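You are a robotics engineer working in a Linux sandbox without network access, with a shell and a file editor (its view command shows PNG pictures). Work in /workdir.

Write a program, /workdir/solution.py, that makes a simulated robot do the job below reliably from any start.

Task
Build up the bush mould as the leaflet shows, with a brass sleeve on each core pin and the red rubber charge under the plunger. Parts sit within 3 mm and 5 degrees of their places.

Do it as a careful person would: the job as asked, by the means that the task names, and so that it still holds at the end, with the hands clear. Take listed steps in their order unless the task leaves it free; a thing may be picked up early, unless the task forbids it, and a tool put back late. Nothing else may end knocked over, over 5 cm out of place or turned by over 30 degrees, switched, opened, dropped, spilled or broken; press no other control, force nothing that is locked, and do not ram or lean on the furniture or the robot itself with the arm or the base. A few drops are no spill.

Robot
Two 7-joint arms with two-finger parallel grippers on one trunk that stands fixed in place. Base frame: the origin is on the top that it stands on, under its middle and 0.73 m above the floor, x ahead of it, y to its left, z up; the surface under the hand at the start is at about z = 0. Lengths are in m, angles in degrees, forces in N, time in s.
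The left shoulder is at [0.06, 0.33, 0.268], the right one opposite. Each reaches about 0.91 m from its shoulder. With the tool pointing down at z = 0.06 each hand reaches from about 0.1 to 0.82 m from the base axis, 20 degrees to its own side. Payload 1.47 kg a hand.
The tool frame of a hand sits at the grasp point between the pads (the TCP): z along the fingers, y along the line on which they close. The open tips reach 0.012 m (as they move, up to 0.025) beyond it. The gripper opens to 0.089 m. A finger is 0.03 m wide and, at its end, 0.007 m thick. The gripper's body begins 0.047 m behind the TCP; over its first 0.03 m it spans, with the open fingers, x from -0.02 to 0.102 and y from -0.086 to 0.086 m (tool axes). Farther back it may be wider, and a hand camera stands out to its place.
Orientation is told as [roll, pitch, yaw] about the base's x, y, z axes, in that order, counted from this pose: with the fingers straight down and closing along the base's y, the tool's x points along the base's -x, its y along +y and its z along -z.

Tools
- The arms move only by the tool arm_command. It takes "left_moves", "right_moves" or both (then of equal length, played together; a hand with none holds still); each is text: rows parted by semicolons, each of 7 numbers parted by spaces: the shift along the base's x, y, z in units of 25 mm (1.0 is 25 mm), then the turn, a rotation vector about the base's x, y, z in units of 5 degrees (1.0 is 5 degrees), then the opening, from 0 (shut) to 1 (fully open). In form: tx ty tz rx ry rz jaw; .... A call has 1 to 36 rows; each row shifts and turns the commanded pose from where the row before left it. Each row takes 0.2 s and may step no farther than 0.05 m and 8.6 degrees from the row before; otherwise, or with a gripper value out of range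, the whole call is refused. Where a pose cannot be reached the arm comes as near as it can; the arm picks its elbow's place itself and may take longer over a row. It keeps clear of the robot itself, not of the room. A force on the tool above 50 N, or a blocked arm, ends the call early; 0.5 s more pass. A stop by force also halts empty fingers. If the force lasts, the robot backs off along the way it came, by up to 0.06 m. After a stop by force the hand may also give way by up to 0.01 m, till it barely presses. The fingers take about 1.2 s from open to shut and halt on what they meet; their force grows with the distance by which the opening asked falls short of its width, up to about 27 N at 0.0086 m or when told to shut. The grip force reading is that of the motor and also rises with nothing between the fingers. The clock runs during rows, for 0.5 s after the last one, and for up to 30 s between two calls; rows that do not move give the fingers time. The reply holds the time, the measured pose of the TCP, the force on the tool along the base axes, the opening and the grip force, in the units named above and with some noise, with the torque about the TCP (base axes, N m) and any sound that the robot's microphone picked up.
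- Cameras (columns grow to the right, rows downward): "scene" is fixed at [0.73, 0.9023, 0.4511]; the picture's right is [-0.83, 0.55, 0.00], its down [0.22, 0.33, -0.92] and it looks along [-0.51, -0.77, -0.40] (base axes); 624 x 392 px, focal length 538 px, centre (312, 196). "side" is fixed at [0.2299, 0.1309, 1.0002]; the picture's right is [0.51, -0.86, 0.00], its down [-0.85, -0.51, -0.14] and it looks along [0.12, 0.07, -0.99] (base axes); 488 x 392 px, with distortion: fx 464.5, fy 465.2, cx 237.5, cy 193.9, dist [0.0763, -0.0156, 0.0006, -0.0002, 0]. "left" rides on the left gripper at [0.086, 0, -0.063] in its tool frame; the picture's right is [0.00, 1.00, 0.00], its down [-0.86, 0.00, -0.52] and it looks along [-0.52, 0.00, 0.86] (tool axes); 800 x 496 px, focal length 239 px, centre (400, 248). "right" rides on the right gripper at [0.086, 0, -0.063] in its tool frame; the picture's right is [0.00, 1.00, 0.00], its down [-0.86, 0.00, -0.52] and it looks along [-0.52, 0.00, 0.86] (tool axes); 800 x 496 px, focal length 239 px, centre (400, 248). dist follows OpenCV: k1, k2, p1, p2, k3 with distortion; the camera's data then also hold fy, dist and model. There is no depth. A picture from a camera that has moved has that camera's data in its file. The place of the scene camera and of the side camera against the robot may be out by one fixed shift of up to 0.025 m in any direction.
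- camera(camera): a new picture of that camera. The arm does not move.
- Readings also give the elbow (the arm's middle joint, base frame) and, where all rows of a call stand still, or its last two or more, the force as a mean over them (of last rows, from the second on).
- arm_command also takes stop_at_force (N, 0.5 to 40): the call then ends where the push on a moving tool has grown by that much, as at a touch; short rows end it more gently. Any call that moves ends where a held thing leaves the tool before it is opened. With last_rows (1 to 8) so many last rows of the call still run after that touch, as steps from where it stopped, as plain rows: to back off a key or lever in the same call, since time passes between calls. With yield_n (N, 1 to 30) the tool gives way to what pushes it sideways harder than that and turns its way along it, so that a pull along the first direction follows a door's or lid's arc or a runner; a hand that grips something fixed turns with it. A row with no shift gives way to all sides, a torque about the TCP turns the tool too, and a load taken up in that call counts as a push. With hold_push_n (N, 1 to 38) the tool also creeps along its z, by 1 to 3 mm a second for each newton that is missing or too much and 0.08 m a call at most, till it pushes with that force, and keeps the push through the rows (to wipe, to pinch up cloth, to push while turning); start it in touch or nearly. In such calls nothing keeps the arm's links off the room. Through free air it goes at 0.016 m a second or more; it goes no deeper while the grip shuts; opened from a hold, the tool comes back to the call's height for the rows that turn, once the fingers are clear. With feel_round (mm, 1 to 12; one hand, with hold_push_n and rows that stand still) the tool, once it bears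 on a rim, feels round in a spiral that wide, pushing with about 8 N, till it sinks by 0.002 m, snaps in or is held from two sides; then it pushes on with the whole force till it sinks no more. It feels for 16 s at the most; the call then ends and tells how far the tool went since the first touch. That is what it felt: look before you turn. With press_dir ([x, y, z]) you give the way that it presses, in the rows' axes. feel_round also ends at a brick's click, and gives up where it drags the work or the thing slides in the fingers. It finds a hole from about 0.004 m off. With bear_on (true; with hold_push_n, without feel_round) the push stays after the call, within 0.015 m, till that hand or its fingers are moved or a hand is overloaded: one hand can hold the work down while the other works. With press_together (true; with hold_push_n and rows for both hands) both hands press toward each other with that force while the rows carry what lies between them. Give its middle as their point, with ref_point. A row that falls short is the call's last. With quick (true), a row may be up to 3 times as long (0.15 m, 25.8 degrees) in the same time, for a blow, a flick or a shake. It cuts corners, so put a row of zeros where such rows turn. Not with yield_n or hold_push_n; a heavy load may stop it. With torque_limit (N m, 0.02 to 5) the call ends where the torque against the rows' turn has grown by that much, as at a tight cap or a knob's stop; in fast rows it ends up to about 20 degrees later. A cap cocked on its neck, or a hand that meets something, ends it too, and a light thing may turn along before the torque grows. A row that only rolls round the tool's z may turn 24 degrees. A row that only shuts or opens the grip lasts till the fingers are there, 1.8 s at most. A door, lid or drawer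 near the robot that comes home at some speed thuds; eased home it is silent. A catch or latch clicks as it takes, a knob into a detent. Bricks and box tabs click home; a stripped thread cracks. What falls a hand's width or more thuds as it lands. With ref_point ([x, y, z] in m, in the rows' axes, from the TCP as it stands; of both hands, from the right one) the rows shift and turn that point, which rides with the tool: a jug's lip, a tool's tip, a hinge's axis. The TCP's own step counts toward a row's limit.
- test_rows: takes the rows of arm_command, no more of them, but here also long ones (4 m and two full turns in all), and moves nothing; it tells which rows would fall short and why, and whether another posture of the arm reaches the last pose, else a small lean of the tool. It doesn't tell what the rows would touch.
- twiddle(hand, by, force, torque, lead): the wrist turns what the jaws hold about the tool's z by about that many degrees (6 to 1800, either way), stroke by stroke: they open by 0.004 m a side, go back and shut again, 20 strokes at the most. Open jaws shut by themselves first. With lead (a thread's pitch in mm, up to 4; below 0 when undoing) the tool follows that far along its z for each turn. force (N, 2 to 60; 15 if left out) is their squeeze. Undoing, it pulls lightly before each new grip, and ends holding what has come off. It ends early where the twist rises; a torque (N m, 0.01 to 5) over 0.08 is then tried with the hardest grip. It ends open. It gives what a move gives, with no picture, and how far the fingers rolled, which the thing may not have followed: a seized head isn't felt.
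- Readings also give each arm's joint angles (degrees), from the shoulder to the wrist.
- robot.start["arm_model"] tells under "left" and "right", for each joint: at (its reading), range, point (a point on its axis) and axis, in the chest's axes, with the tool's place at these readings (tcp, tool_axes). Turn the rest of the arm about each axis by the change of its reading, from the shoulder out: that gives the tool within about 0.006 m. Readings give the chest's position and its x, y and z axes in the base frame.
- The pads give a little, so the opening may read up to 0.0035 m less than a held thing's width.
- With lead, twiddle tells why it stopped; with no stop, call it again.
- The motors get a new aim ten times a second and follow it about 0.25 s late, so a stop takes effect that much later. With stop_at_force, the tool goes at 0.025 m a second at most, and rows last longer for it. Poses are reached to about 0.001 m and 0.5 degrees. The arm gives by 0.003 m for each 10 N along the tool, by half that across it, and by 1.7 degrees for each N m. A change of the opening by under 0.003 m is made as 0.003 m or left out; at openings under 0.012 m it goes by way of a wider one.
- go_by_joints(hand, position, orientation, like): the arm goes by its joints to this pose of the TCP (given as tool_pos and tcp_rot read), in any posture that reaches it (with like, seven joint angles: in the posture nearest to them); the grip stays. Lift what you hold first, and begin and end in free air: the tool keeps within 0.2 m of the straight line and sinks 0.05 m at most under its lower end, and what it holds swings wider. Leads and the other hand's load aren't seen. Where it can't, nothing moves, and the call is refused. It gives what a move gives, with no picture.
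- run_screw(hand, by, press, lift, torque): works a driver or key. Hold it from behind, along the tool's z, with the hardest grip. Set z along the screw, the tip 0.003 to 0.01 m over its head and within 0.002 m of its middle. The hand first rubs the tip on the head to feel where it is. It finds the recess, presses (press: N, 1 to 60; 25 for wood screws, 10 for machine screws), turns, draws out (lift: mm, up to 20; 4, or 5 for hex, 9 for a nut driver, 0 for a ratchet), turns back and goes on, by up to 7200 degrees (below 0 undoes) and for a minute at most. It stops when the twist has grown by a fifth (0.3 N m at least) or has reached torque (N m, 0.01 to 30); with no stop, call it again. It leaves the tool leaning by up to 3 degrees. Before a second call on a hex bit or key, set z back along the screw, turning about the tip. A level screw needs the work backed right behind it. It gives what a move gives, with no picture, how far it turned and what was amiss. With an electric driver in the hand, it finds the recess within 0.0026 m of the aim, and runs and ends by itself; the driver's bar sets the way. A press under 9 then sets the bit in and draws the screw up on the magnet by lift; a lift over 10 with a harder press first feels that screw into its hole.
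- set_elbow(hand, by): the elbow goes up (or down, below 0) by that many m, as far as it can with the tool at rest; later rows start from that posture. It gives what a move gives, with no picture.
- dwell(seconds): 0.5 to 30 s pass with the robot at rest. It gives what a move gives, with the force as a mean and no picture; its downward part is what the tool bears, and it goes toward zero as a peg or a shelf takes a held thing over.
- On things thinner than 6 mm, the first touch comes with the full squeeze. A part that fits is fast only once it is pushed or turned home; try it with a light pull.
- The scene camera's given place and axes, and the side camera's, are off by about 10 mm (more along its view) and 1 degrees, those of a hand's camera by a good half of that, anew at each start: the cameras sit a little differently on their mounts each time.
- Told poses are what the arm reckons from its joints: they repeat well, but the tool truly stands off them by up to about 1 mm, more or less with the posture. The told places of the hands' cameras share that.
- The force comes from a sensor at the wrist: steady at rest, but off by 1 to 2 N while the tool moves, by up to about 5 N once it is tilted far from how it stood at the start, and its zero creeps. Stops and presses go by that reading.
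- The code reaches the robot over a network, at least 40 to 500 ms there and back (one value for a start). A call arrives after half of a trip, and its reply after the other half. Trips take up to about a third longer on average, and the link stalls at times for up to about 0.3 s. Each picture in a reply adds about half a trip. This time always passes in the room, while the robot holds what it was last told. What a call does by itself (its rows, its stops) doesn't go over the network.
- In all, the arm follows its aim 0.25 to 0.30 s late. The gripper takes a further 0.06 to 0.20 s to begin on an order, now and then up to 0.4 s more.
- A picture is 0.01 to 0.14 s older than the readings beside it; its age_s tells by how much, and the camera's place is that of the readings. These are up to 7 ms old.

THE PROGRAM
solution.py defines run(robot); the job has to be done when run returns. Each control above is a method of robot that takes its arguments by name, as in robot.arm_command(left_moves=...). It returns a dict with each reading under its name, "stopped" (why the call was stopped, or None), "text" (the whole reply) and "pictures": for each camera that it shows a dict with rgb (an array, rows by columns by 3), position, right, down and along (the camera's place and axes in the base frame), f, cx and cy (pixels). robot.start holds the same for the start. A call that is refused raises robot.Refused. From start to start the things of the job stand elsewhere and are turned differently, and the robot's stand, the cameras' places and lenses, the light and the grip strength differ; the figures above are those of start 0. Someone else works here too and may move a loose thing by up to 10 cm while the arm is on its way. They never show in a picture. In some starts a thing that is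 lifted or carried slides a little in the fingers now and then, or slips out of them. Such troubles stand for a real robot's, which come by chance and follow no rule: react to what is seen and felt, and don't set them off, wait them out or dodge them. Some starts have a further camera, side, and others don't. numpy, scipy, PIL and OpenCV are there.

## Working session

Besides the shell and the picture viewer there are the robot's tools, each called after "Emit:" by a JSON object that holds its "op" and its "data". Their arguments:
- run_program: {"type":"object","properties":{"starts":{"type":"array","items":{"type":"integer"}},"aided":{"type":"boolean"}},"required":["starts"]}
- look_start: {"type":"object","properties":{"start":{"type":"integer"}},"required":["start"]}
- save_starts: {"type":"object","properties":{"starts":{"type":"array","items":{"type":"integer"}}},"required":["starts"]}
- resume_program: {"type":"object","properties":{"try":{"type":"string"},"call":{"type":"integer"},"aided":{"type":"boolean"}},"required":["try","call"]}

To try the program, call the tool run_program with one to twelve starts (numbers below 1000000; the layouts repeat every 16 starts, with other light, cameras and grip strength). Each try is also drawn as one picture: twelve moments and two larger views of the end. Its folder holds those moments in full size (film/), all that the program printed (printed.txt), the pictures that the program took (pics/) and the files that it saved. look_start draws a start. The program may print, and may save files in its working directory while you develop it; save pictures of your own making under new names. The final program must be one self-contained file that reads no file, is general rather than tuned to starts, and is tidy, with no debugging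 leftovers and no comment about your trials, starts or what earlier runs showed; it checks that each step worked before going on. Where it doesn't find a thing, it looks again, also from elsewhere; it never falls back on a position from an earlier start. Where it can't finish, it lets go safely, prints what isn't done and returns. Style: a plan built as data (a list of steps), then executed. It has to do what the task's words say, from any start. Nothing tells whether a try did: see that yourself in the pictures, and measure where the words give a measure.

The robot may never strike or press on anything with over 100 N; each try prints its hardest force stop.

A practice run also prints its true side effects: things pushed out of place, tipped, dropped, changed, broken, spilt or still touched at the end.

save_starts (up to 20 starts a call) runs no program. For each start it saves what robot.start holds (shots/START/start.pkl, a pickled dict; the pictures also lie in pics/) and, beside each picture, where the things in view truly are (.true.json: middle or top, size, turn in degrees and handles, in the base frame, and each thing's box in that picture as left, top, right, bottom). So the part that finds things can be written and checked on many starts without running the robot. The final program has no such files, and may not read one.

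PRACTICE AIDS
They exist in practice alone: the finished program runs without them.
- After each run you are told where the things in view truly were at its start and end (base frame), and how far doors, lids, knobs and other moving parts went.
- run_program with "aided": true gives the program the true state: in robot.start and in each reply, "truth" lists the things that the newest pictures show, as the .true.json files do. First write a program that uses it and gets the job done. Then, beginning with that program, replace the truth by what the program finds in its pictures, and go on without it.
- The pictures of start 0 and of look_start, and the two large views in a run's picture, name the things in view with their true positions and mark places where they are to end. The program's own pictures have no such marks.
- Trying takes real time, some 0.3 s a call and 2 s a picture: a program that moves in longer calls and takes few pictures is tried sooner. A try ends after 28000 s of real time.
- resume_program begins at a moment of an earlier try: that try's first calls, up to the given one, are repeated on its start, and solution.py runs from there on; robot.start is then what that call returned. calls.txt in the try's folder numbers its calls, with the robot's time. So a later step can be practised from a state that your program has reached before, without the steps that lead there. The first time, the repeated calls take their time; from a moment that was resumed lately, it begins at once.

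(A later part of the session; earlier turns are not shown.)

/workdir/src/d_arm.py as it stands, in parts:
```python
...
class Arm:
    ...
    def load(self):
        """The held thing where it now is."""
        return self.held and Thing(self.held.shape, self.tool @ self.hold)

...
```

Emit:
{"op": "run_program", "data": {"starts": [64,65,66,67,68,69,70,71]}}

```text
start 64: the program ran to its end; ended at 834 s after 366 calls; force stops 0; side effects: none; picture: runs/026_start64/film.png
truly, at the start (base frame, m): mould base middle [0.283, 0.317, 0.014], turned 66.0 degrees; core pin middle [0.287, 0.056, 0.026], turned 120.0 degrees; core pin middle [0.251, 0.035, 0.026], turned 120.0 degrees; core pin middle [0.214, 0.014, 0.026], turned 120.0 degrees; guide pin middle [0.298, 0.009, 0.036], turned 120.0 degrees; guide pin middle [0.249, -0.019, 0.036], turned 120.0 degrees; brass sleeve middle [0.433, 0.223, 0.013], turned 47.0 degrees; brass sleeve middle [0.104, 0.004, 0.013], turned -117.0 degrees; brass sleeve middle [0.299, 0.124, 0.013], turned -163.0 degrees; cavity plate middle [0.463, 0.334, 0.013], turned -135.0 degrees; transfer pot middle [0.587, 0.29, 0.012], turned -134.0 degrees; rubber charge middle [0.485, 0.152, 0.006], turned -135.0 degrees; mould plunger middle [0.399, 0.461, 0.014], turned -176.0 degrees; mould leaflet middle [0.564, -0.027, 0.133], turned -138.0 degrees; rubber puck middle [0.548, 0.513, 0.006], turned 135.0 degrees; rubber puck middle [0.59, 0.47, 0.006], turned 135.0 degrees
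truly, at the end (base frame, m): mould base middle [0.283, 0.317, 0.014], turned 66.0 degrees; core pin middle [0.27, 0.286, 0.032], turned 157.0 degrees; core pin middle [0.284, 0.317, 0.032], turned -144.0 degrees; core pin middle [0.297, 0.348, 0.032], turned -144.0 degrees; guide pin middle [0.256, 0.253, 0.042], turned 126.0 degrees; guide pin middle [0.311, 0.38, 0.042], turned 170.0 degrees; brass sleeve middle [0.27, 0.285, 0.041], turned 113.0 degrees; brass sleeve middle [0.297, 0.349, 0.041], turned -45.0 degrees; brass sleeve middle [0.284, 0.317, 0.041], turned -106.0 degrees; cavity plate middle [0.284, 0.317, 0.041], turned -113.0 degrees; transfer pot middle [0.284, 0.317, 0.066], turned -113.0 degrees; rubber charge middle [0.284, 0.317, 0.065], turned -113.0 degrees; mould plunger middle [0.284, 0.317, 0.084], turned -113.0 degrees
sleeve 2: the part has slipped out of the fingers
guide pin 1: the part has slipped out of the fingers
The mould is built.

start 65: the program ran to its end; ended at 858 s after 369 calls; force stops 0; side effects: none; picture: runs/026_start65/film.png
truly, at the start (base frame, m): mould base middle [0.349, 0.196, 0.014], turned -141.0 degrees; core pin middle [0.199, 0.117, 0.026], turned 102.0 degrees; core pin middle [0.158, 0.108, 0.026], turned 102.0 degrees; core pin middle [0.117, 0.099, 0.026], turned 102.0 degrees; guide pin middle [0.195, 0.069, 0.036], turned 102.0 degrees; guide pin middle [0.14, 0.057, 0.036], turned 102.0 degrees; brass sleeve middle [0.287, 0.45, 0.013], turned -164.0 degrees; brass sleeve middle [0.48, 0.167, 0.013], turned -115.0 degrees; brass sleeve middle [0.203, 0.218, 0.013], turned 176.0 degrees; cavity plate middle [0.485, 0.332, 0.013], turned -117.0 degrees; transfer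 pot middle [0.587, 0.292, 0.012], turned -138.0 degrees; rubber charge middle [0.201, 0.342, 0.006], turned -99.0 degrees; mould plunger middle [0.444, 0.476, 0.014], turned 104.0 degrees; mould leaflet middle [0.547, 0.002, 0.133], turned -144.0 degrees; rubber puck middle [0.548, 0.513, 0.006], turned 135.0 degrees; rubber puck middle [0.59, 0.47, 0.006], turned 135.0 degrees
truly, at the end (base frame, m): mould base middle [0.349, 0.196, 0.014], turned -141.0 degrees; core pin middle [0.348, 0.196, 0.032], turned -179.0 degrees; core pin middle [0.375, 0.217, 0.032], turned -171.0 degrees; guide pin middle [0.295, 0.152, 0.042], turned 130.0 degrees; guide pin middle [0.402, 0.239, 0.042], turned 159.0 degrees; brass sleeve middle [0.376, 0.217, 0.041], turned -164.0 degrees; brass sleeve middle [0.323, 0.174, 0.041], turned -26.0 degrees; brass sleeve middle [0.349, 0.196, 0.041], turned -101.0 degrees; cavity plate middle [0.349, 0.196, 0.041], turned -141.0 degrees; transfer pot middle [0.349, 0.196, 0.066], turned -141.0 degrees; rubber charge middle [0.349, 0.196, 0.065], turned -141.0 degrees; mould plunger middle [0.349, 0.196, 0.084], turned -141.0 degrees
sleeve 1: the brass sleeve isn't where it was
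plunger: the part has slipped out of the fingers
The mould is built.

start 66: the program ran to its end; ended at 815 s after 379 calls; force stops 0; side effects: none; picture: runs/026_start66/film.png
truly, at the start (base frame, m): mould base middle [0.264, 0.358, 0.014], turned -41.0 degrees; core pin middle [0.377, 0.167, 0.026], turned 123.0 degrees; core pin middle [0.342, 0.144, 0.026], turned 123.0 degrees; core pin middle [0.306, 0.121, 0.026], turned 123.0 degrees; guide pin middle [0.39, 0.121, 0.036], turned 123.0 degrees; guide pin middle [0.344, 0.091, 0.036], turned 123.0 degrees; brass sleeve middle [0.429, 0.068, 0.013], turned -139.0 degrees; brass sleeve middle [0.313, 0.243, 0.013], turned 69.0 degrees; brass sleeve middle [0.264, 0.034, 0.013], turned -171.0 degrees; cavity plate middle [0.525, 0.447, 0.013], turned -100.0 degrees; transfer pot middle [0.58, 0.275, 0.012], turned 74.0 degrees; rubber charge middle [0.71, 0.38, 0.006], turned 4.0 degrees; mould plunger middle [0.387, 0.528, 0.014], turned -16.0 degrees; mould leaflet middle [0.631, 0.035, 0.133], turned -137.0 degrees; pin block middle [0.354, 0.125, 0.009], turned -147.0 degrees; rubber puck middle [0.619, 0.583, 0.006], turned 135.0 degrees
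truly, at the end (base frame, m): mould base middle [0.264, 0.359, 0.014], turned -41.0 degrees; core pin middle [0.29, 0.336, 0.032], turned 170.0 degrees; core pin middle [0.264, 0.358, 0.032], turned 139.0 degrees; core pin middle [0.238, 0.381, 0.032], turned 152.0 degrees; guide pin middle [0.316, 0.313, 0.042], turned 139.0 degrees; guide pin middle [0.213, 0.404, 0.042], turned 175.0 degrees; brass sleeve middle [0.239, 0.381, 0.041], turned -152.0 degrees; brass sleeve middle [0.29, 0.336, 0.041], turned 59.0 degrees; brass sleeve middle [0.264, 0.358, 0.041], turned -122.0 degrees; cavity plate middle [0.264, 0.358, 0.041], turned 139.0 degrees; transfer pot middle [0.265, 0.358, 0.066], turned -41.0 degrees; rubber charge middle [0.265, 0.359, 0.065], turned 138.0 degrees; mould plunger middle [0.266, 0.358, 0.084], turned -41.0 degrees
guide pin 2: the part has slipped out of the fingers
cavity plate: the cavity plate isn't where it was
rubber charge: the part has slipped out of the fingers
The mould is built.

start 67: the program ran to its end; ended at 959 s after 427 calls; force stops 0; side effects: none; picture: runs/026_start67/film.png
truly, at the start (base frame, m): mould base middle [0.482, 0.206, 0.014], turned -140.0 degrees; core pin middle [0.417, 0.063, 0.026], turned 86.0 degrees; core pin middle [0.375, 0.066, 0.026], turned 86.0 degrees; core pin middle [0.333, 0.069, 0.026], turned 86.0 degrees; guide pin middle [0.4, 0.018, 0.036], turned 86.0 degrees; guide pin middle [0.344, 0.022, 0.036], turned 86.0 degrees; brass sleeve middle [0.355, 0.134, 0.013], turned -12.0 degrees; brass sleeve middle [0.226, 0.074, 0.013], turned -95.0 degrees; brass sleeve middle [0.292, 0.154, 0.013], turned -74.0 degrees; cavity plate middle [0.67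, 0.201, 0.013], turned -93.0 degrees; transfer pot middle [0.618, -0.097, 0.012], turned -5.0 degrees; rubber charge middle [0.475, -0.062, 0.006], turned 140.0 degrees; mould plunger middle [0.546, 0.041, 0.014], turned -1.0 degrees; mould leaflet middle [0.59, -0.279, 0.133], turned -179.0 degrees; pin block middle [0.374, 0.043, 0.009], turned 176.0 degrees
truly, at the end (base frame, m): mould base middle [0.482, 0.206, 0.014], turned -140.0 degrees; core pin middle [0.482, 0.206, 0.032], turned 132.0 degrees; core pin middle [0.509, 0.228, 0.032], turned 142.0 degrees; guide pin middle [0.429, 0.162, 0.042], turned 117.0 degrees; guide pin middle [0.535, 0.25, 0.042], turned 144.0 degrees; brass sleeve middle [0.456, 0.185, 0.041], turned 63.0 degrees; brass sleeve middle [0.509, 0.228, 0.041], turned 5.0 degrees; brass sleeve middle [0.482, 0.206, 0.041], turned 45.0 degrees; cavity plate middle [0.482, 0.206, 0.041], turned 39.0 degrees; transfer pot middle [0.483, 0.206, 0.066], turned -141.0 degrees; rubber charge middle [0.483, 0.206, 0.065], turned -140.0 degrees; mould plunger middle [0.483, 0.206, 0.084], turned 39.0 degrees; mould leaflet middle [0.59, -0.279, 0.133], turned -179.0 degrees
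sleeve 2: the part has slipped out of the fingers
guide pin 1: the part has slipped out of the fingers
guide pin 1: the part has slipped out of the fingers
transfer pot: the part has slipped out of the fingers
The mould is built.

start 68: the program ran to its end; ended at 805 s after 388 calls; force stops 0; side effects: none; picture: runs/026_start68/film.png
truly, at the start (base frame, m): mould base middle [0.255, 0.27, 0.014], turned 2.0 degrees; core pin middle [0.392, 0.206, 0.026], turned 125.0 degrees; core pin middle [0.358, 0.182, 0.026], turned 125.0 degrees; core pin middle [0.324, 0.158, 0.026], turned 125.0 degrees; guide pin middle [0.407, 0.16, 0.036], turned 125.0 degrees; guide pin middle [0.361, 0.128, 0.036], turned 125.0 degrees; brass sleeve middle [0.382, 0.458, 0.013], turned -141.0 degrees; brass sleeve middle [0.529, 0.311, 0.013], turned -57.0 degrees; brass sleeve middle [0.334, 0.408, 0.013], turned 176.0 degrees; cavity plate middle [0.47, 0.367, 0.013], turned -144.0 degrees; transfer pot middle [0.608, 0.3, 0.012], turned 47.0 degrees; rubber charge middle [0.529, 0.175, 0.006], turned -171.0 degrees; mould plunger middle [0.487, 0.578, 0.014], turned 170.0 degrees; pin block middle [0.371, 0.163, 0.009], turned -145.0 degrees; mould leaflet middle [0.658, 0.063, 0.133], turned -140.0 degrees; rubber puck middle [0.619, 0.583, 0.006], turned 135.0 degrees
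truly, at the end (base frame, m): mould base middle [0.255, 0.27, 0.014], turned 2.0 degrees; core pin middle [0.289, 0.271, 0.032], turned 134.0 degrees; core pin middle [0.255, 0.27, 0.032], turned 152.0 degrees; core pin middle [0.221, 0.269, 0.032], turned 110.0 degrees; guide pin middle [0.324, 0.273, 0.042], turned 171.0 degrees; guide pin middle [0.186, 0.267, 0.042], turned 139.0 degrees; brass sleeve middle [0.255, 0.27, 0.041], turned -154.0 degrees; brass sleeve middle [0.289, 0.271, 0.041], turned -39.0 degrees; brass sleeve middle [0.221, 0.269, 0.041], turned 161.0 degrees; cavity plate middle [0.255, 0.27, 0.041], turned 2.0 degrees; transfer pot middle [0.255, 0.27, 0.066], turned 2.0 degrees; rubber charge middle [0.256, 0.271, 0.065], turned -178.0 degrees; mould plunger middle [0.256, 0.27, 0.084], turned -178.0 degrees
core pin 1: the part has slipped out of the fingers
guide pin 2: the part has slipped out of the fingers
cavity plate: the part has slipped out of the fingers
The mould is built.

start 69: the program ran to its end; ended at 732 s after 358 calls; force stops 0; side effects: none; picture: runs/026_start69/film.png
truly, at the start (base frame, m): mould base middle [0.59, 0.115, 0.014], turned 9.0 degrees; core pin middle [0.286, 0.027, 0.026], turned 115.0 degrees; core pin middle [0.248, 0.009, 0.026], turned 115.0 degrees; core pin middle [0.209, -0.009, 0.026], turned 115.0 degrees; guide pin middle [0.292, -0.021, 0.036], turned 115.0 degrees; guide pin middle [0.241, -0.044, 0.036], turned 115.0 degrees; brass sleeve middle [0.214, 0.187, 0.013], turned 106.0 degrees; brass sleeve middle [0.334, -0.139, 0.013], turned -67.0 degrees; brass sleeve middle [0.528, 0.209, 0.013], turned 169.0 degrees; cavity plate middle [0.444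, -0.027, 0.013], turned 18.0 degrees; transfer pot middle [0.733, -0.064, 0.012], turned -85.0 degrees; rubber charge middle [0.401, 0.095, 0.006], turned -58.0 degrees; mould plunger middle [0.611, -0.012, 0.014], turned 44.0 degrees; pin block middle [0.257, -0.012, 0.009], turned -155.0 degrees; mould leaflet middle [0.574, -0.274, 0.133], turned 177.0 degrees
truly, at the end (base frame, m): mould base middle [0.591, 0.115, 0.014], turned 9.0 degrees; core pin middle [0.557, 0.11, 0.032], turned 146.0 degrees; core pin middle [0.591, 0.115, 0.032], turned 156.0 degrees; core pin middle [0.624, 0.121, 0.032], turned 159.0 degrees; guide pin middle [0.523, 0.104, 0.042], turned 158.0 degrees; guide pin middle [0.659, 0.126, 0.042], turned 156.0 degrees; brass sleeve middle [0.625, 0.121, 0.041], turned 169.0 degrees; brass sleeve middle [0.591, 0.115, 0.041], turned -44.0 degrees; brass sleeve middle [0.557, 0.11, 0.041], turned -166.0 degrees; cavity plate middle [0.591, 0.115, 0.041], turned 9.0 degrees; transfer pot middle [0.591, 0.115, 0.066], turned -171.0 degrees; rubber charge middle [0.591, 0.116, 0.065], turned -171.0 degrees; mould plunger middle [0.591, 0.115, 0.084], turned 9.0 degrees; mould leaflet middle [0.574, -0.274, 0.133], turned 177.0 degrees
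transfer pot: the part has slipped out of the fingers
The mould is built.

start 70: the program ran to its end; ended at 815 s after 327 calls; force stops 0; side effects: none; picture: runs/026_start70/film.png
truly, at the start (base frame, m): mould base middle [0.579, 0.043, 0.014], turned 89.0 degrees; core pin middle [0.405, 0.08, 0.026], turned 103.0 degrees; core pin middle [0.364, 0.071, 0.026], turned 103.0 degrees; core pin middle [0.323, 0.062, 0.026], turned 103.0 degrees; guide pin middle [0.402, 0.032, 0.036], turned 103.0 degrees; guide pin middle [0.347, 0.02, 0.036], turned 103.0 degrees; brass sleeve middle [0.589, -0.089, 0.013], turned 141.0 degrees; brass sleeve middle [0.479, -0.053, 0.013], turned -138.0 degrees; brass sleeve middle [0.334, 0.138, 0.013], turned -31.0 degrees; cavity plate middle [0.736, 0.078, 0.013], turned 175.0 degrees; transfer pot middle [0.748, -0.027, 0.012], turned 168.0 degrees; rubber charge middle [0.712, 0.273, 0.006], turned -107.0 degrees; mould plunger middle [0.57, 0.251, 0.014], turned 26.0 degrees; mould leaflet middle [0.673, -0.22, 0.133], turned -178.0 degrees; pin block middle [0.369, 0.048, 0.009], turned -167.0 degrees
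truly, at the end (base frame, m): mould base middle [0.579, 0.043, 0.014], turned 89.0 degrees; core pin middle [0.579, 0.008, 0.032], turned 130.0 degrees; core pin middle [0.579, 0.042, 0.032], turned 75.0 degrees; core pin middle [0.579, 0.076, 0.032], turned 88.0 degrees; guide pin middle [0.579, -0.026, 0.042], turned 86.0 degrees; guide pin middle [0.58, 0.112, 0.042], turned 132.0 degrees; brass sleeve middle [0.579, 0.008, 0.041], turned 8.0 degrees; brass sleeve middle [0.579, 0.042, 0.041], turned 176.0 degrees; brass sleeve middle [0.58, 0.076, 0.041], turned -92.0 degrees; cavity plate middle [0.579, 0.043, 0.041], turned 89.0 degrees; transfer pot middle [0.58, 0.043, 0.066], turned 89.0 degrees; rubber charge middle [0.58, 0.042, 0.065], turned 89.0 degrees; mould plunger middle [0.581, 0.043, 0.084], turned -91.0 degrees
The mould is built.

start 71: the program ran to its end; ended at 697 s after 334 calls; force stops 0; side effects: none; picture: runs/026_start71/film.png
truly, at the start (base frame, m): mould base middle [0.509, -0.027, 0.014], turned 99.0 degrees; core pin middle [0.407, -0.043, 0.026], turned 93.0 degrees; core pin middle [0.365, -0.046, 0.026], turned 93.0 degrees; core pin middle [0.323, -0.048, 0.026], turned 93.0 degrees; guide pin middle [0.396, -0.09, 0.036], turned 93.0 degrees; guide pin middle [0.34, -0.093, 0.036], turned 93.0 degrees; brass sleeve middle [0.633, -0.1, 0.013], turned 68.0 degrees; brass sleeve middle [0.328, 0.083, 0.013], turned -50.0 degrees; brass sleeve middle [0.429, 0.116, 0.013], turned 17.0 degrees; cavity plate middle [0.73, 0.029, 0.013], turned -174.0 degrees; transfer pot middle [0.771, -0.065, 0.012], turned 179.0 degrees; rubber charge middle [0.582, 0.237, 0.006], turned -157.0 degrees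; mould plunger middle [0.665, 0.13, 0.014], turned 30.0 degrees; pin block middle [0.366, -0.069, 0.009], turned -177.0 degrees; mould leaflet middle [0.64, -0.27, 0.133], turned 178.0 degrees
truly, at the end (base frame, m): mould base middle [0.509, -0.027, 0.014], turned 99.0 degrees; core pin middle [0.514, -0.061, 0.032], turned 129.0 degrees; core pin middle [0.509, -0.027, 0.032], turned 85.0 degrees; core pin middle [0.504, 0.006, 0.032], turned 98.0 degrees; guide pin middle [0.519, -0.095, 0.042], turned 84.0 degrees; guide pin middle [0.498, 0.041, 0.042], turned 85.0 degrees; brass sleeve middle [0.514, -0.061, 0.041], turned 17.0 degrees; brass sleeve middle [0.504, 0.006, 0.041], turned -87.0 degrees; brass sleeve middle [0.509, -0.028, 0.041], turned -34.0 degrees; cavity plate middle [0.509, -0.028, 0.041], turned 99.0 degrees; transfer pot middle [0.509, -0.027, 0.066], turned -81.0 degrees; rubber charge middle [0.51, -0.029, 0.065], turned 98.0 degrees; mould plunger middle [0.509, -0.027, 0.084], turned -81.0 degrees
The mould is built.
```

```bash
cd /workdir && ls runs/026_start65 runs/026_start65/film && ls runs/026_start65/pics | wc -l && ls runs/026_start65/pics | head -5 && cat runs/026_start65/pics/$(ls runs/026_start65/pics | grep json | sed -n 30p) | head -c 600; echo; grep -n camera runs/026_start65/calls.txt | sed -n '1,3p'; cmp solution.py <(cat src/[a-y]_*.py | grep -v '#DEV') && echo "solution.py is the final build"
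```

```text
runs/026_start65:
calls.txt
film
film.png
pics
printed.txt
solution.py

runs/026_start65/film:
00_0s.png
01_24s.png
02_95s.png
03_121s.png
04_152s.png
05_198s.png
06_277s.png
07_349s.png
08_436s.png
09_543s.png
10_766s.png
11_858s.png
284
000_left.json
000_left.png
000_right.json
000_right.png
000_scene.json
{"position": [0.1975, 0.0331, 0.2136], "right": [-0.8854, -0.4649, 0.0072], "down": [-0.3952, 0.7606, 0.5152], "along": [-0.2449, 0.4532, -0.8571], "f": 238.8, "cx": 400.0, "cy": 248.0, "age_s": 0.015}
6:6 14.8 s camera
8:8 18.7 s camera
10:10 22.2 s camera
solution.py is the final build
```

```bash
cd /workdir && cat > tmp/crops.py <<'EOF'
import sys,glob,json,cv2,numpy as np
rows=[]
for d,x,y in [a.split(':') for a in sys.argv[1:]]:
    p=np.array([float(x),float(y),0.04]);crops=[]
    for f in sorted(glob.glob(f'/workdir/runs/{d}/pics/*_left.json')):
        c=json.load(open(f));v=p-c['position'];z=v@c['along']
        if z<0.1 or z>0.24: continue
        u,w=v@c['right']/z*c['f']+c['cx'],v@c['down']/z*c['f']+c['cy'];r=int(0.095/z*c['f'])
        if not(120<u<680 and 60<w<400): continue
        im=cv2.copyMakeBorder(cv2.imread(f[:-4]+'png'),300,300,300,300,0)
        im=cv2.resize(im[int(w)+300-r:int(w)+300+r,int(u)+300-r:int(u)+300+r],(250,250),interpolation=cv2.INTER_CUBIC)
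        cv2.putText(im,d[-2:]+' '+f.split('/')[-1][:3],(4,16),0,0.55,(0,255,255),1);crops.append(im)
    pick=[crops[int(i)] for i in np.linspace(len(crops)*0.22,len(crops)*0.8,12)]
    rows+=[np.hstack(pick[:6]),np.hstack(pick[6:])]
cv2.imwrite('/workdir/tmp/a.png',np.vstack(rows))
EOF
python tmp/crops.py 026_start65:0.349:0.196 026_start67:0.482:0.206 && echo ok
```

```text
ok
```

View /workdir/tmp/a.png

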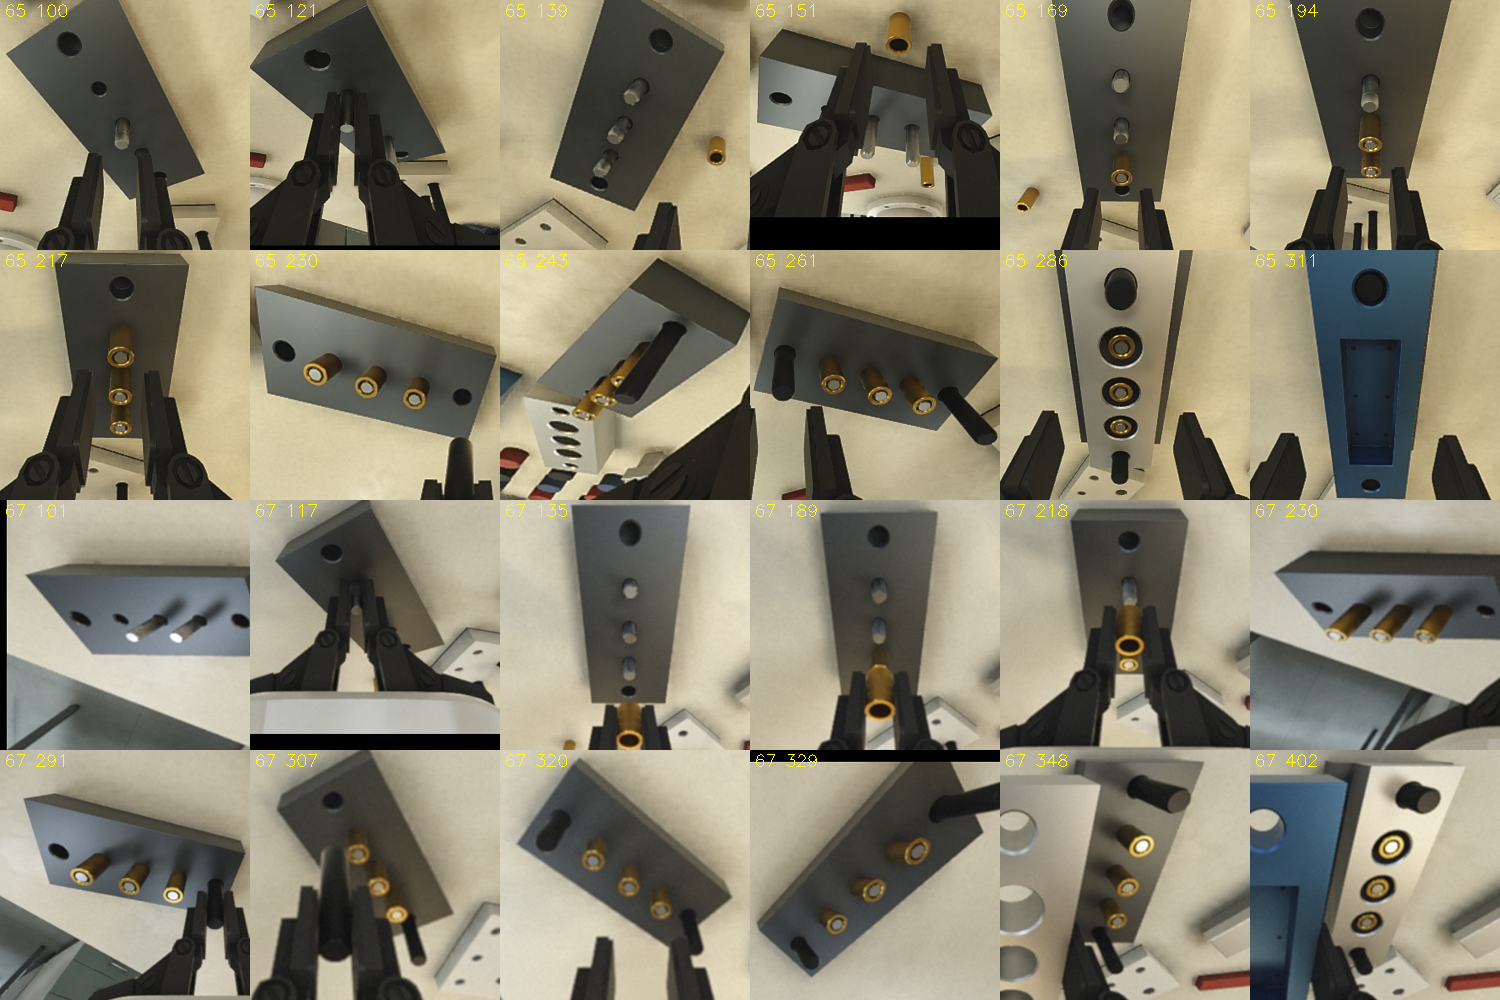

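Emit:
{"op": "run_program", "data": {"starts": [72,73,74,75,76,77,78,79]}}

```text
start 72: the program ran to its end; ended at 752 s after 321 calls; force stops 0; side effects: none; picture: runs/027_start72/film.png
truly, at the start (base frame, m): mould base middle [0.384, 0.418, 0.014], turned 68.0 degrees; core pin middle [0.266, 0.237, 0.026], turned 120.0 degrees; core pin middle [0.229, 0.216, 0.026], turned 120.0 degrees; core pin middle [0.193, 0.194, 0.026], turned 120.0 degrees; guide pin middle [0.277, 0.19, 0.036], turned 120.0 degrees; guide pin middle [0.228, 0.162, 0.036], turned 120.0 degrees; brass sleeve middle [0.334, 0.113, 0.013], turned -42.0 degrees; brass sleeve middle [0.447, 0.266, 0.013], turned 105.0 degrees; brass sleeve middle [0.444, 0.315, 0.013], turned -42.0 degrees; cavity plate middle [0.537, 0.398, 0.013], turned -132.0 degrees; transfer pot middle [0.671, 0.358, 0.012], turned 79.0 degrees; rubber charge middle [0.536, 0.17, 0.006], turned 39.0 degrees; mould plunger middle [0.377, 0.598, 0.014], turned 61.0 degrees; mould leaflet middle [0.674, 0.065, 0.133], turned -134.0 degrees; pin block middle [0.241, 0.196, 0.009], turned -150.0 degrees; rubber puck middle [0.619, 0.583, 0.006], turned 135.0 degrees
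truly, at the end (base frame, m): mould base middle [0.384, 0.418, 0.014], turned 68.0 degrees; core pin middle [0.372, 0.386, 0.032], turned 172.0 degrees; core pin middle [0.384, 0.418, 0.032], turned -158.0 degrees; core pin middle [0.397, 0.449, 0.032], turned -158.0 degrees; guide pin middle [0.358, 0.354, 0.042], turned 143.0 degrees; guide pin middle [0.41, 0.481, 0.042], turned -157.0 degrees; brass sleeve middle [0.397, 0.45, 0.041], turned 71.0 degrees; brass sleeve middle [0.385, 0.418, 0.041], turned 179.0 degrees; brass sleeve middle [0.372, 0.387, 0.041], turned 25.0 degrees; cavity plate middle [0.384, 0.417, 0.041], turned -112.0 degrees; transfer pot middle [0.384, 0.417, 0.066], turned 68.0 degrees; rubber charge middle [0.384, 0.417, 0.065], turned 68.0 degrees; mould plunger middle [0.385, 0.418, 0.084], turned 67.0 degrees
The mould is built.

start 73: the program ran to its end; ended at 683 s after 327 calls; force stops 0; side effects: none; picture: runs/027_start73/film.png
truly, at the start (base frame, m): mould base middle [0.494, 0.26, 0.014], turned -141.0 degrees; core pin middle [0.361, 0.172, 0.026], turned 105.0 degrees; core pin middle [0.32, 0.161, 0.026], turned 105.0 degrees; core pin middle [0.28, 0.15, 0.026], turned 105.0 degrees; guide pin middle [0.359, 0.124, 0.036], turned 105.0 degrees; guide pin middle [0.305, 0.109, 0.036], turned 105.0 degrees; brass sleeve middle [0.436, 0.33, 0.013], turned -2.0 degrees; brass sleeve middle [0.33, 0.292, 0.013], turned 159.0 degrees; brass sleeve middle [0.176, 0.037, 0.013], turned -18.0 degrees; cavity plate middle [0.539, 0.514, 0.013], turned 129.0 degrees; transfer pot middle [0.587, 0.211, 0.012], turned 43.0 degrees; rubber charge middle [0.195, 0.305, 0.006], turned 55.0 degrees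; mould plunger middle [0.392, 0.451, 0.014], turned 122.0 degrees; pin block middle [0.326, 0.139, 0.009], turned -165.0 degrees; mould leaflet middle [0.595, -0.017, 0.133], turned -135.0 degrees; rubber puck middle [0.619, 0.583, 0.006], turned 135.0 degrees
truly, at the end (base frame, m): mould base middle [0.494, 0.259, 0.014], turned -141.0 degrees; core pin middle [0.468, 0.238, 0.032], turned 162.0 degrees; core pin middle [0.495, 0.26, 0.032], turned 142.0 degrees; core pin middle [0.521, 0.281, 0.032], turned 160.0 degrees; guide pin middle [0.441, 0.216, 0.042], turned 109.0 degrees; guide pin middle [0.548, 0.303, 0.042], turned 159.0 degrees; brass sleeve middle [0.468, 0.239, 0.041], turned 37.0 degrees; brass sleeve middle [0.495, 0.26, 0.041], turned -148.0 degrees; brass sleeve middle [0.521, 0.281, 0.041], turned 106.0 degrees; cavity plate middle [0.495, 0.259, 0.041], turned -141.0 degrees; transfer pot middle [0.495, 0.259, 0.066], turned 39.0 degrees; rubber charge middle [0.494, 0.259, 0.065], turned 39.0 degrees; mould plunger middle [0.495, 0.26, 0.084], turned -141.0 degrees
The mould is built.

start 74: the program ran to its end; ended at 834 s after 338 calls; force stops 0; side effects: none; picture: runs/027_start74/film.png
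truly, at the start (base frame, m): mould base middle [0.329, 0.233, 0.014], turned -134.0 degrees; core pin middle [0.256, 0.057, 0.026], turned 112.0 degrees; core pin middle [0.216, 0.041, 0.026], turned 112.0 degrees; core pin middle [0.177, 0.026, 0.026], turned 112.0 degrees; guide pin middle [0.259, 0.009, 0.036], turned 112.0 degrees; guide pin middle [0.207, -0.012, 0.036], turned 112.0 degrees; brass sleeve middle [0.255, 0.272, 0.013], turned -47.0 degrees; brass sleeve middle [0.419, 0.325, 0.013], turned 16.0 degrees; brass sleeve middle [0.388, 0.127, 0.013], turned 32.0 degrees; cavity plate middle [0.252, 0.447, 0.013], turned 66.0 degrees; transfer pot middle [0.59, 0.28, 0.012], turned 67.0 degrees; rubber charge middle [0.446, 0.19, 0.006], turned 117.0 degrees; mould plunger middle [0.486, 0.41, 0.014], turned 30.0 degrees; mould leaflet middle [0.583, 0.001, 0.133], turned -139.0 degrees; rubber puck middle [0.548, 0.513, 0.006], turned 135.0 degrees; rubber puck middle [0.59, 0.47, 0.006], turned 135.0 degrees
truly, at the end (base frame, m): mould base middle [0.329, 0.233, 0.014], turned -134.0 degrees; core pin middle [0.305, 0.208, 0.032], turned 137.0 degrees; core pin middle [0.329, 0.233, 0.032], turned -168.0 degrees; core pin middle [0.353, 0.257, 0.032], turned -164.0 degrees; guide pin middle [0.281, 0.183, 0.042], turned 135.0 degrees; guide pin middle [0.377, 0.282, 0.042], turned -165.0 degrees; brass sleeve middle [0.305, 0.208, 0.041], turned -5.0 degrees; brass sleeve middle [0.353, 0.257, 0.041], turned 62.0 degrees; brass sleeve middle [0.329, 0.233, 0.041], turned 113.0 degrees; cavity plate middle [0.329, 0.232, 0.041], turned 45.0 degrees; transfer pot middle [0.329, 0.233, 0.066], turned 46.0 degrees; rubber charge middle [0.329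, 0.233, 0.065], turned -135.0 degrees; mould plunger middle [0.329, 0.232, 0.084], turned -134.0 degrees
sleeve 1: the brass sleeve isn't where it was
plunger: the part has slipped out of the fingers
The mould is built.

start 75: the program ran to its end; ended at 713 s after 328 calls; force stops 0; side effects: none; picture: runs/027_start75/film.png
truly, at the start (base frame, m): mould base middle [0.38, 0.252, 0.014], turned 29.0 degrees; core pin middle [0.311, 0.128, 0.026], turned 131.0 degrees; core pin middle [0.279, 0.101, 0.026], turned 131.0 degrees; core pin middle [0.248, 0.073, 0.026], turned 131.0 degrees; guide pin middle [0.331, 0.084, 0.036], turned 131.0 degrees; guide pin middle [0.288, 0.047, 0.036], turned 131.0 degrees; brass sleeve middle [0.489, 0.185, 0.013], turned -124.0 degrees; brass sleeve middle [0.095, 0.155, 0.013], turned -171.0 degrees; brass sleeve middle [0.422, 0.072, 0.013], turned -64.0 degrees; cavity plate middle [0.54, 0.393, 0.013], turned -127.0 degrees; transfer pot middle [0.615, 0.273, 0.012], turned -126.0 degrees; rubber charge middle [0.355, 0.377, 0.006], turned -163.0 degrees; mould plunger middle [0.433, 0.538, 0.014], turned -108.0 degrees; mould leaflet middle [0.657, 0.055, 0.133], turned -133.0 degrees; rubber puck middle [0.583, 0.548, 0.006], turned 135.0 degrees; rubber puck middle [0.626, 0.506, 0.006], turned 135.0 degrees
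truly, at the end (base frame, m): mould base middle [0.379, 0.254, 0.014], turned 29.0 degrees; core pin middle [0.35, 0.237, 0.032], turned 153.0 degrees; core pin middle [0.38, 0.254, 0.032], turned 176.0 degrees; core pin middle [0.409, 0.27, 0.032], turned 177.0 degrees; guide pin middle [0.32, 0.22, 0.042], turned 133.0 degrees; guide pin middle [0.44, 0.287, 0.042], turned 179.0 degrees; brass sleeve middle [0.35, 0.238, 0.041], turned -83.0 degrees; brass sleeve middle [0.41, 0.271, 0.041], turned -67.0 degrees; brass sleeve middle [0.38, 0.254, 0.041], turned 9.0 degrees; cavity plate middle [0.38, 0.254, 0.041], turned -151.0 degrees; transfer pot middle [0.38, 0.254, 0.066], turned -150.0 degrees; rubber charge middle [0.381, 0.254, 0.065], turned -149.0 degrees; mould plunger middle [0.381, 0.254, 0.084], turned -150.0 degrees
The mould is built.

start 76: the program ran to its end; ended at 665 s after 322 calls; force stops 0; side effects: none; picture: runs/027_start76/film.png
truly, at the start (base frame, m): mould base middle [0.469, 0.18, 0.014], turned 143.0 degrees; core pin middle [0.3, 0.041, 0.026], turned 156.0 degrees; core pin middle [0.283, 0.003, 0.026], turned 156.0 degrees; core pin middle [0.265, -0.036, 0.026], turned 156.0 degrees; guide pin middle [0.336, 0.009, 0.036], turned 156.0 degrees; guide pin middle [0.313, -0.042, 0.036], turned 156.0 degrees; brass sleeve middle [0.135, 0.187, 0.013], turned -1.0 degrees; brass sleeve middle [0.366, 0.244, 0.013], turned 149.0 degrees; brass sleeve middle [0.341, 0.216, 0.013], turned 130.0 degrees; cavity plate middle [0.509, 0.379, 0.013], turned -109.0 degrees; transfer pot middle [0.613, 0.296, 0.012], turned -151.0 degrees; rubber charge middle [0.187, 0.306, 0.006], turned -33.0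 degrees; mould plunger middle [0.257, 0.166, 0.014], turned -33.0 degrees; rubber puck middle [0.548, 0.513, 0.006], turned 135.0 degrees; rubber puck middle [0.59, 0.47, 0.006], turned 135.0 degrees; rubber puck middle [0.59, 0.554, 0.006], turned 135.0 degrees
truly, at the end (base frame, m): mould base middle [0.469, 0.18, 0.014], turned 143.0 degrees; core pin middle [0.496, 0.16, 0.032], turned 175.0 degrees; core pin middle [0.469, 0.18, 0.032], turned -157.0 degrees; core pin middle [0.441, 0.201, 0.032], turned -172.0 degrees; guide pin middle [0.524, 0.139, 0.042], turned -170.0 degrees; guide pin middle [0.413, 0.221, 0.042], turned -169.0 degrees; brass sleeve middle [0.442, 0.201, 0.041], turned 30.0 degrees; brass sleeve middle [0.496, 0.16, 0.041], turned 168.0 degrees; brass sleeve middle [0.469, 0.18, 0.041], turned 110.0 degrees; cavity plate middle [0.469, 0.18, 0.041], turned 143.0 degrees; transfer pot middle [0.469, 0.18, 0.066], turned 143.0 degrees; mould plunger middle [0.469, 0.18, 0.084], turned -36.0 degrees
sleeve 1: the brass sleeve isn't where it was
The mould is built.

start 77: the program ran to its end; ended at 614 s after 328 calls; force stops 0; side effects: none; picture: runs/027_start77/film.png
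truly, at the start (base frame, m): mould base middle [0.554, -0.016, 0.014], turned -31.0 degrees; core pin middle [0.398, 0.074, 0.026], turned 95.0 degrees; core pin middle [0.356, 0.07, 0.026], turned 95.0 degrees; core pin middle [0.315, 0.066, 0.026], turned 95.0 degrees; guide pin middle [0.389, 0.027, 0.036], turned 95.0 degrees; guide pin middle [0.333, 0.022, 0.036], turned 95.0 degrees; brass sleeve middle [0.356, -0.035, 0.013], turned -144.0 degrees; brass sleeve middle [0.56, 0.157, 0.013], turned 17.0 degrees; brass sleeve middle [0.444, 0.169, 0.013], turned -159.0 degrees; cavity plate middle [0.607, 0.25, 0.013], turned 20.0 degrees; transfer pot middle [0.771, -0.017, 0.012], turned -19.0 degrees; rubber charge middle [0.425, 0.225, 0.006], turned 29.0 degrees; mould plunger middle [0.808, 0.194, 0.014], turned -95.0 degrees; mould leaflet middle [0.636, -0.237, 0.133], turned -179.0 degrees; pin block middle [0.359, 0.047, 0.009], turned -175.0 degrees
truly, at the end (base frame, m): mould base middle [0.554, -0.016, 0.014], turned -31.0 degrees; core pin middle [0.583, -0.034, 0.032], turned 135.0 degrees; core pin middle [0.554, -0.016, 0.032], turned 104.0 degrees; core pin middle [0.525, 0.001, 0.032], turned 100.0 degrees; guide pin middle [0.613, -0.052, 0.042], turned 104.0 degrees; guide pin middle [0.495, 0.02, 0.042], turned 117.0 degrees; brass sleeve middle [0.554, -0.016, 0.041], turned -116.0 degrees; brass sleeve middle [0.584, -0.034, 0.041], turned -1.0 degrees; brass sleeve middle [0.525, 0.001, 0.041], turned -159.0 degrees; cavity plate middle [0.554, -0.016, 0.041], turned -31.0 degrees; transfer pot middle [0.554, -0.016, 0.066], turned -31.0 degrees; rubber charge middle [0.554, -0.016, 0.065], turned -31.0 degrees; mould plunger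 middle [0.554, -0.016, 0.084], turned -31.0 degrees
The mould is built.

start 78: the program ran to its end; ended at 619 s after 339 calls; force stops 0; side effects: none; picture: runs/027_start78/film.png
truly, at the start (base frame, m): mould base middle [0.375, 0.206, 0.014], turned 28.0 degrees; core pin middle [0.263, 0.096, 0.026], turned 138.0 degrees; core pin middle [0.235, 0.065, 0.026], turned 138.0 degrees; core pin middle [0.207, 0.033, 0.026], turned 138.0 degrees; guide pin middle [0.288, 0.055, 0.036], turned 138.0 degrees; guide pin middle [0.251, 0.013, 0.036], turned 138.0 degrees; brass sleeve middle [0.371, -0.01, 0.013], turned 96.0 degrees; brass sleeve middle [0.255, 0.35, 0.013], turned -66.0 degrees; brass sleeve middle [0.196, 0.175, 0.013], turned 128.0 degrees; cavity plate middle [0.556, 0.31, 0.013], turned 134.0 degrees; transfer pot middle [0.445, 0.101, 0.012], turned -130.0 degrees; rubber charge middle [0.163, 0.255, 0.006], turned 67.0 degrees; mould plunger middle [0.365, 0.46, 0.014], turned -18.0 degrees; mould leaflet middle [0.563, -0.012, 0.133], turned -133.0 degrees; rubber puck middle [0.548, 0.513, 0.006], turned 135.0 degrees; rubber puck middle [0.59, 0.47, 0.006], turned 135.0 degrees
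truly, at the end (base frame, m): mould base middle [0.375, 0.206, 0.014], turned 28.0 degrees; core pin middle [0.345, 0.191, 0.032], turned 147.0 degrees; core pin middle [0.375, 0.206, 0.032], turned -164.0 degrees; core pin middle [0.405, 0.222, 0.032], turned -164.0 degrees; guide pin middle [0.314, 0.174, 0.042], turned 148.0 degrees; guide pin middle [0.437, 0.238, 0.042], turned -166.0 degrees; brass sleeve middle [0.406, 0.222, 0.041], turned -130.0 degrees; brass sleeve middle [0.376, 0.206, 0.041], turned -40.0 degrees; brass sleeve middle [0.345, 0.191, 0.041], turned -161.0 degrees; cavity plate middle [0.376, 0.207, 0.041], turned -152.0 degrees; transfer pot middle [0.376, 0.206, 0.066], turned -152.0 degrees; rubber charge middle [0.376, 0.208, 0.065], turned -152.0 degrees; mould plunger middle [0.376, 0.206, 0.084], turned 27.0 degrees
The mould is built.

start 79: the program ran to its end; ended at 740 s after 351 calls; force stops 0; side effects: none; picture: runs/027_start79/film.png
truly, at the start (base frame, m): mould base middle [0.541, 0.151, 0.014], turned 21.0 degrees; core pin middle [0.529, 0.013, 0.026], turned 91.0 degrees; core pin middle [0.487, 0.012, 0.026], turned 91.0 degrees; core pin middle [0.445, 0.011, 0.026], turned 91.0 degrees; guide pin middle [0.516, -0.033, 0.036], turned 91.0 degrees; guide pin middle [0.46, -0.035, 0.036], turned 91.0 degrees; brass sleeve middle [0.594, -0.06, 0.013], turned 82.0 degrees; brass sleeve middle [0.312, 0.016, 0.013], turned -114.0 degrees; brass sleeve middle [0.402, -0.113, 0.013], turned 113.0 degrees; cavity plate middle [0.721, -0.008, 0.013], turned 180.0 degrees; transfer pot middle [0.735, -0.102, 0.012], turned -1.0 degrees; rubber charge middle [0.347, 0.194, 0.006],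 turned 43.0 degrees; mould plunger middle [0.733, 0.075, 0.014], turned 157.0 degrees; mould leaflet middle [0.645, -0.255, 0.133], turned 178.0 degrees; pin block middle [0.487, -0.011, 0.009], turned -179.0 degrees
truly, at the end (base frame, m): mould base middle [0.541, 0.151, 0.014], turned 21.0 degrees; core pin middle [0.51, 0.138, 0.032], turned 142.0 degrees; core pin middle [0.542, 0.151, 0.032], turned 124.0 degrees; core pin middle [0.573, 0.163, 0.032], turned 126.0 degrees; guide pin middle [0.478, 0.126, 0.042], turned 86.0 degrees; guide pin middle [0.606, 0.176, 0.042], turned 122.0 degrees; brass sleeve middle [0.51, 0.138, 0.041], turned 118.0 degrees; brass sleeve middle [0.542, 0.151, 0.041], turned -47.0 degrees; brass sleeve middle [0.574, 0.163, 0.041], turned 166.0 degrees; cavity plate middle [0.542, 0.15, 0.041], turned -159.0 degrees; transfer pot middle [0.543, 0.151, 0.066], turned 21.0 degrees; rubber charge middle [0.542, 0.15, 0.065], turned 21.0 degrees; mould plunger middle [0.543, 0.151, 0.084], turned -159.0 degrees
sleeve 1: the brass sleeve isn't where it was
The mould is built.
```

```bash
cd /workdir && cat > tmp/last.py <<'EOF'
import sys,glob,json,cv2,numpy as np
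d,x,y,yaw=sys.argv[1:5]
p=np.array([float(x),float(y),0.071]);a=np.radians(float(yaw));R=np.array([[np.cos(a),-np.sin(a),0],[np.sin(a),np.cos(a),0],[0,0,1]]);crops=[]
for f in sorted(glob.glob(f'/workdir/runs/{d}/pics/*_left.json'))[-26:]:
    c=json.load(open(f));v=p-c['position'];z=v@c['along']
    if z<0.08 or z>0.3: continue
    u,w=v@c['right']/z*c['f']+c['cx'],v@c['down']/z*c['f']+c['cy'];r=int(0.075/z*c['f'])
    if not(80<u<720 and 40<w<440): continue
    im=cv2.copyMakeBorder(cv2.imread(f[:-4]+'png'),300,300,300,300,0)
    im=cv2.resize(im[int(w)+300-r:int(w)+300+r,int(u)+300-r:int(u)+300+r],(300,300),interpolation=cv2.INTER_CUBIC)
    cv2.putText(im,f.split('/')[-1][:3],(4,16),0,0.55,(0,255,255),1);crops.append(im)
crops=crops[-15:];crops+=[crops[0]*0]*(15-len(crops))
cv2.imwrite('/workdir/tmp/a.png',np.vstack([np.hstack(crops[i:i+5]) for i in (0,5,10)]))
EOF
python tmp/last.py 027_start76 0.469 0.18 143 && echo ok
```

```text
ok
```

View /workdir/tmp/a.png

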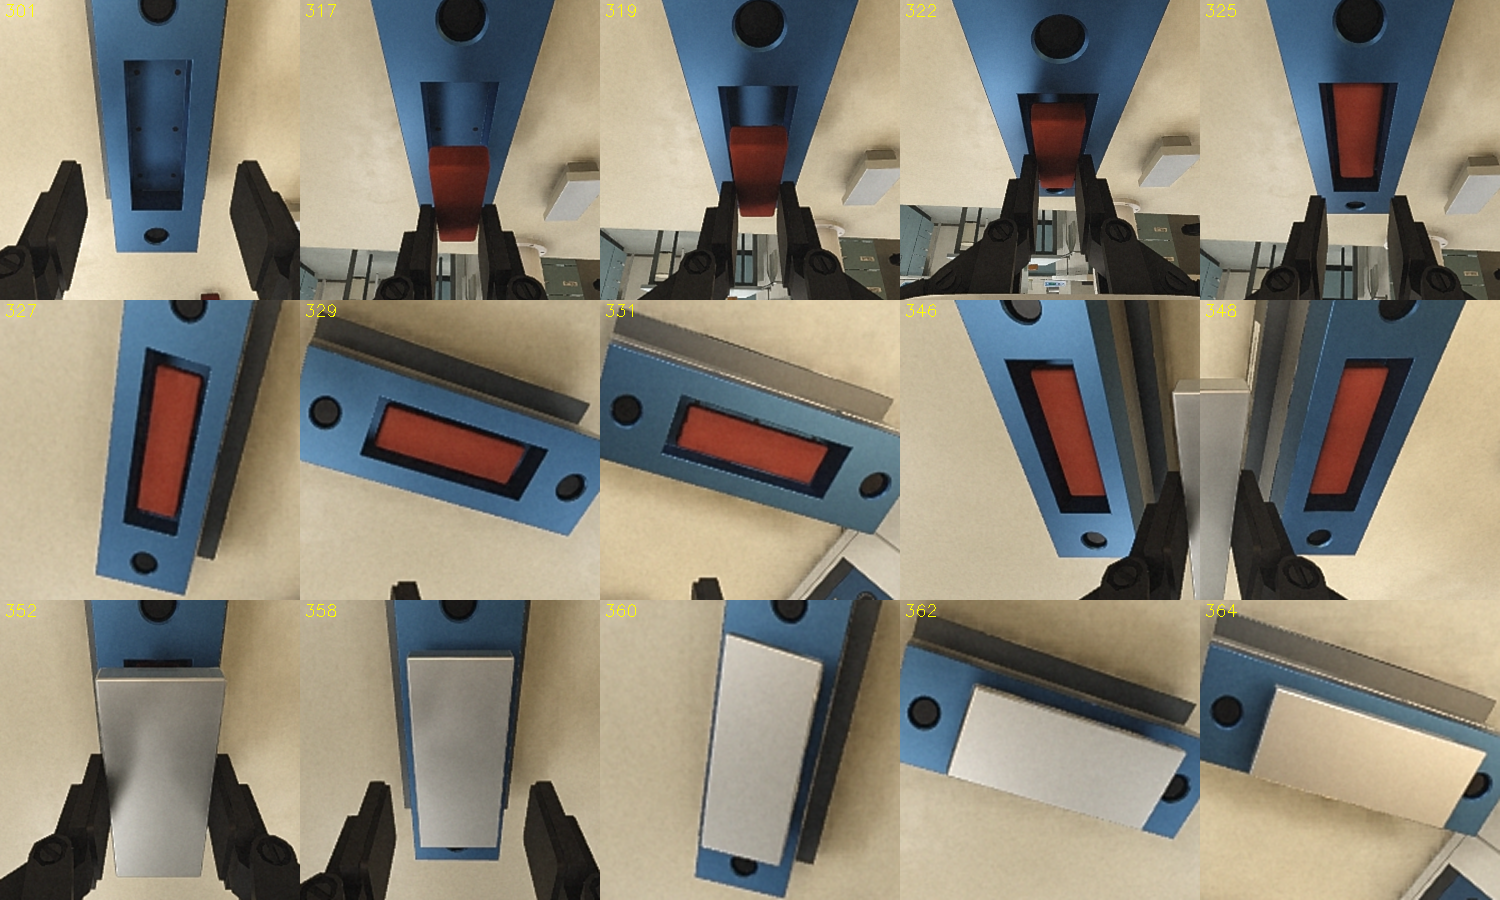

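```bash
cd /workdir && cp solution.py tmp/final_v1.py && rm -rf src_v7 && cp -r src src_v7 && df -h /workdir | tail -1
```

```text
/dev/vda        252G  6.3G   75G   8% /
```

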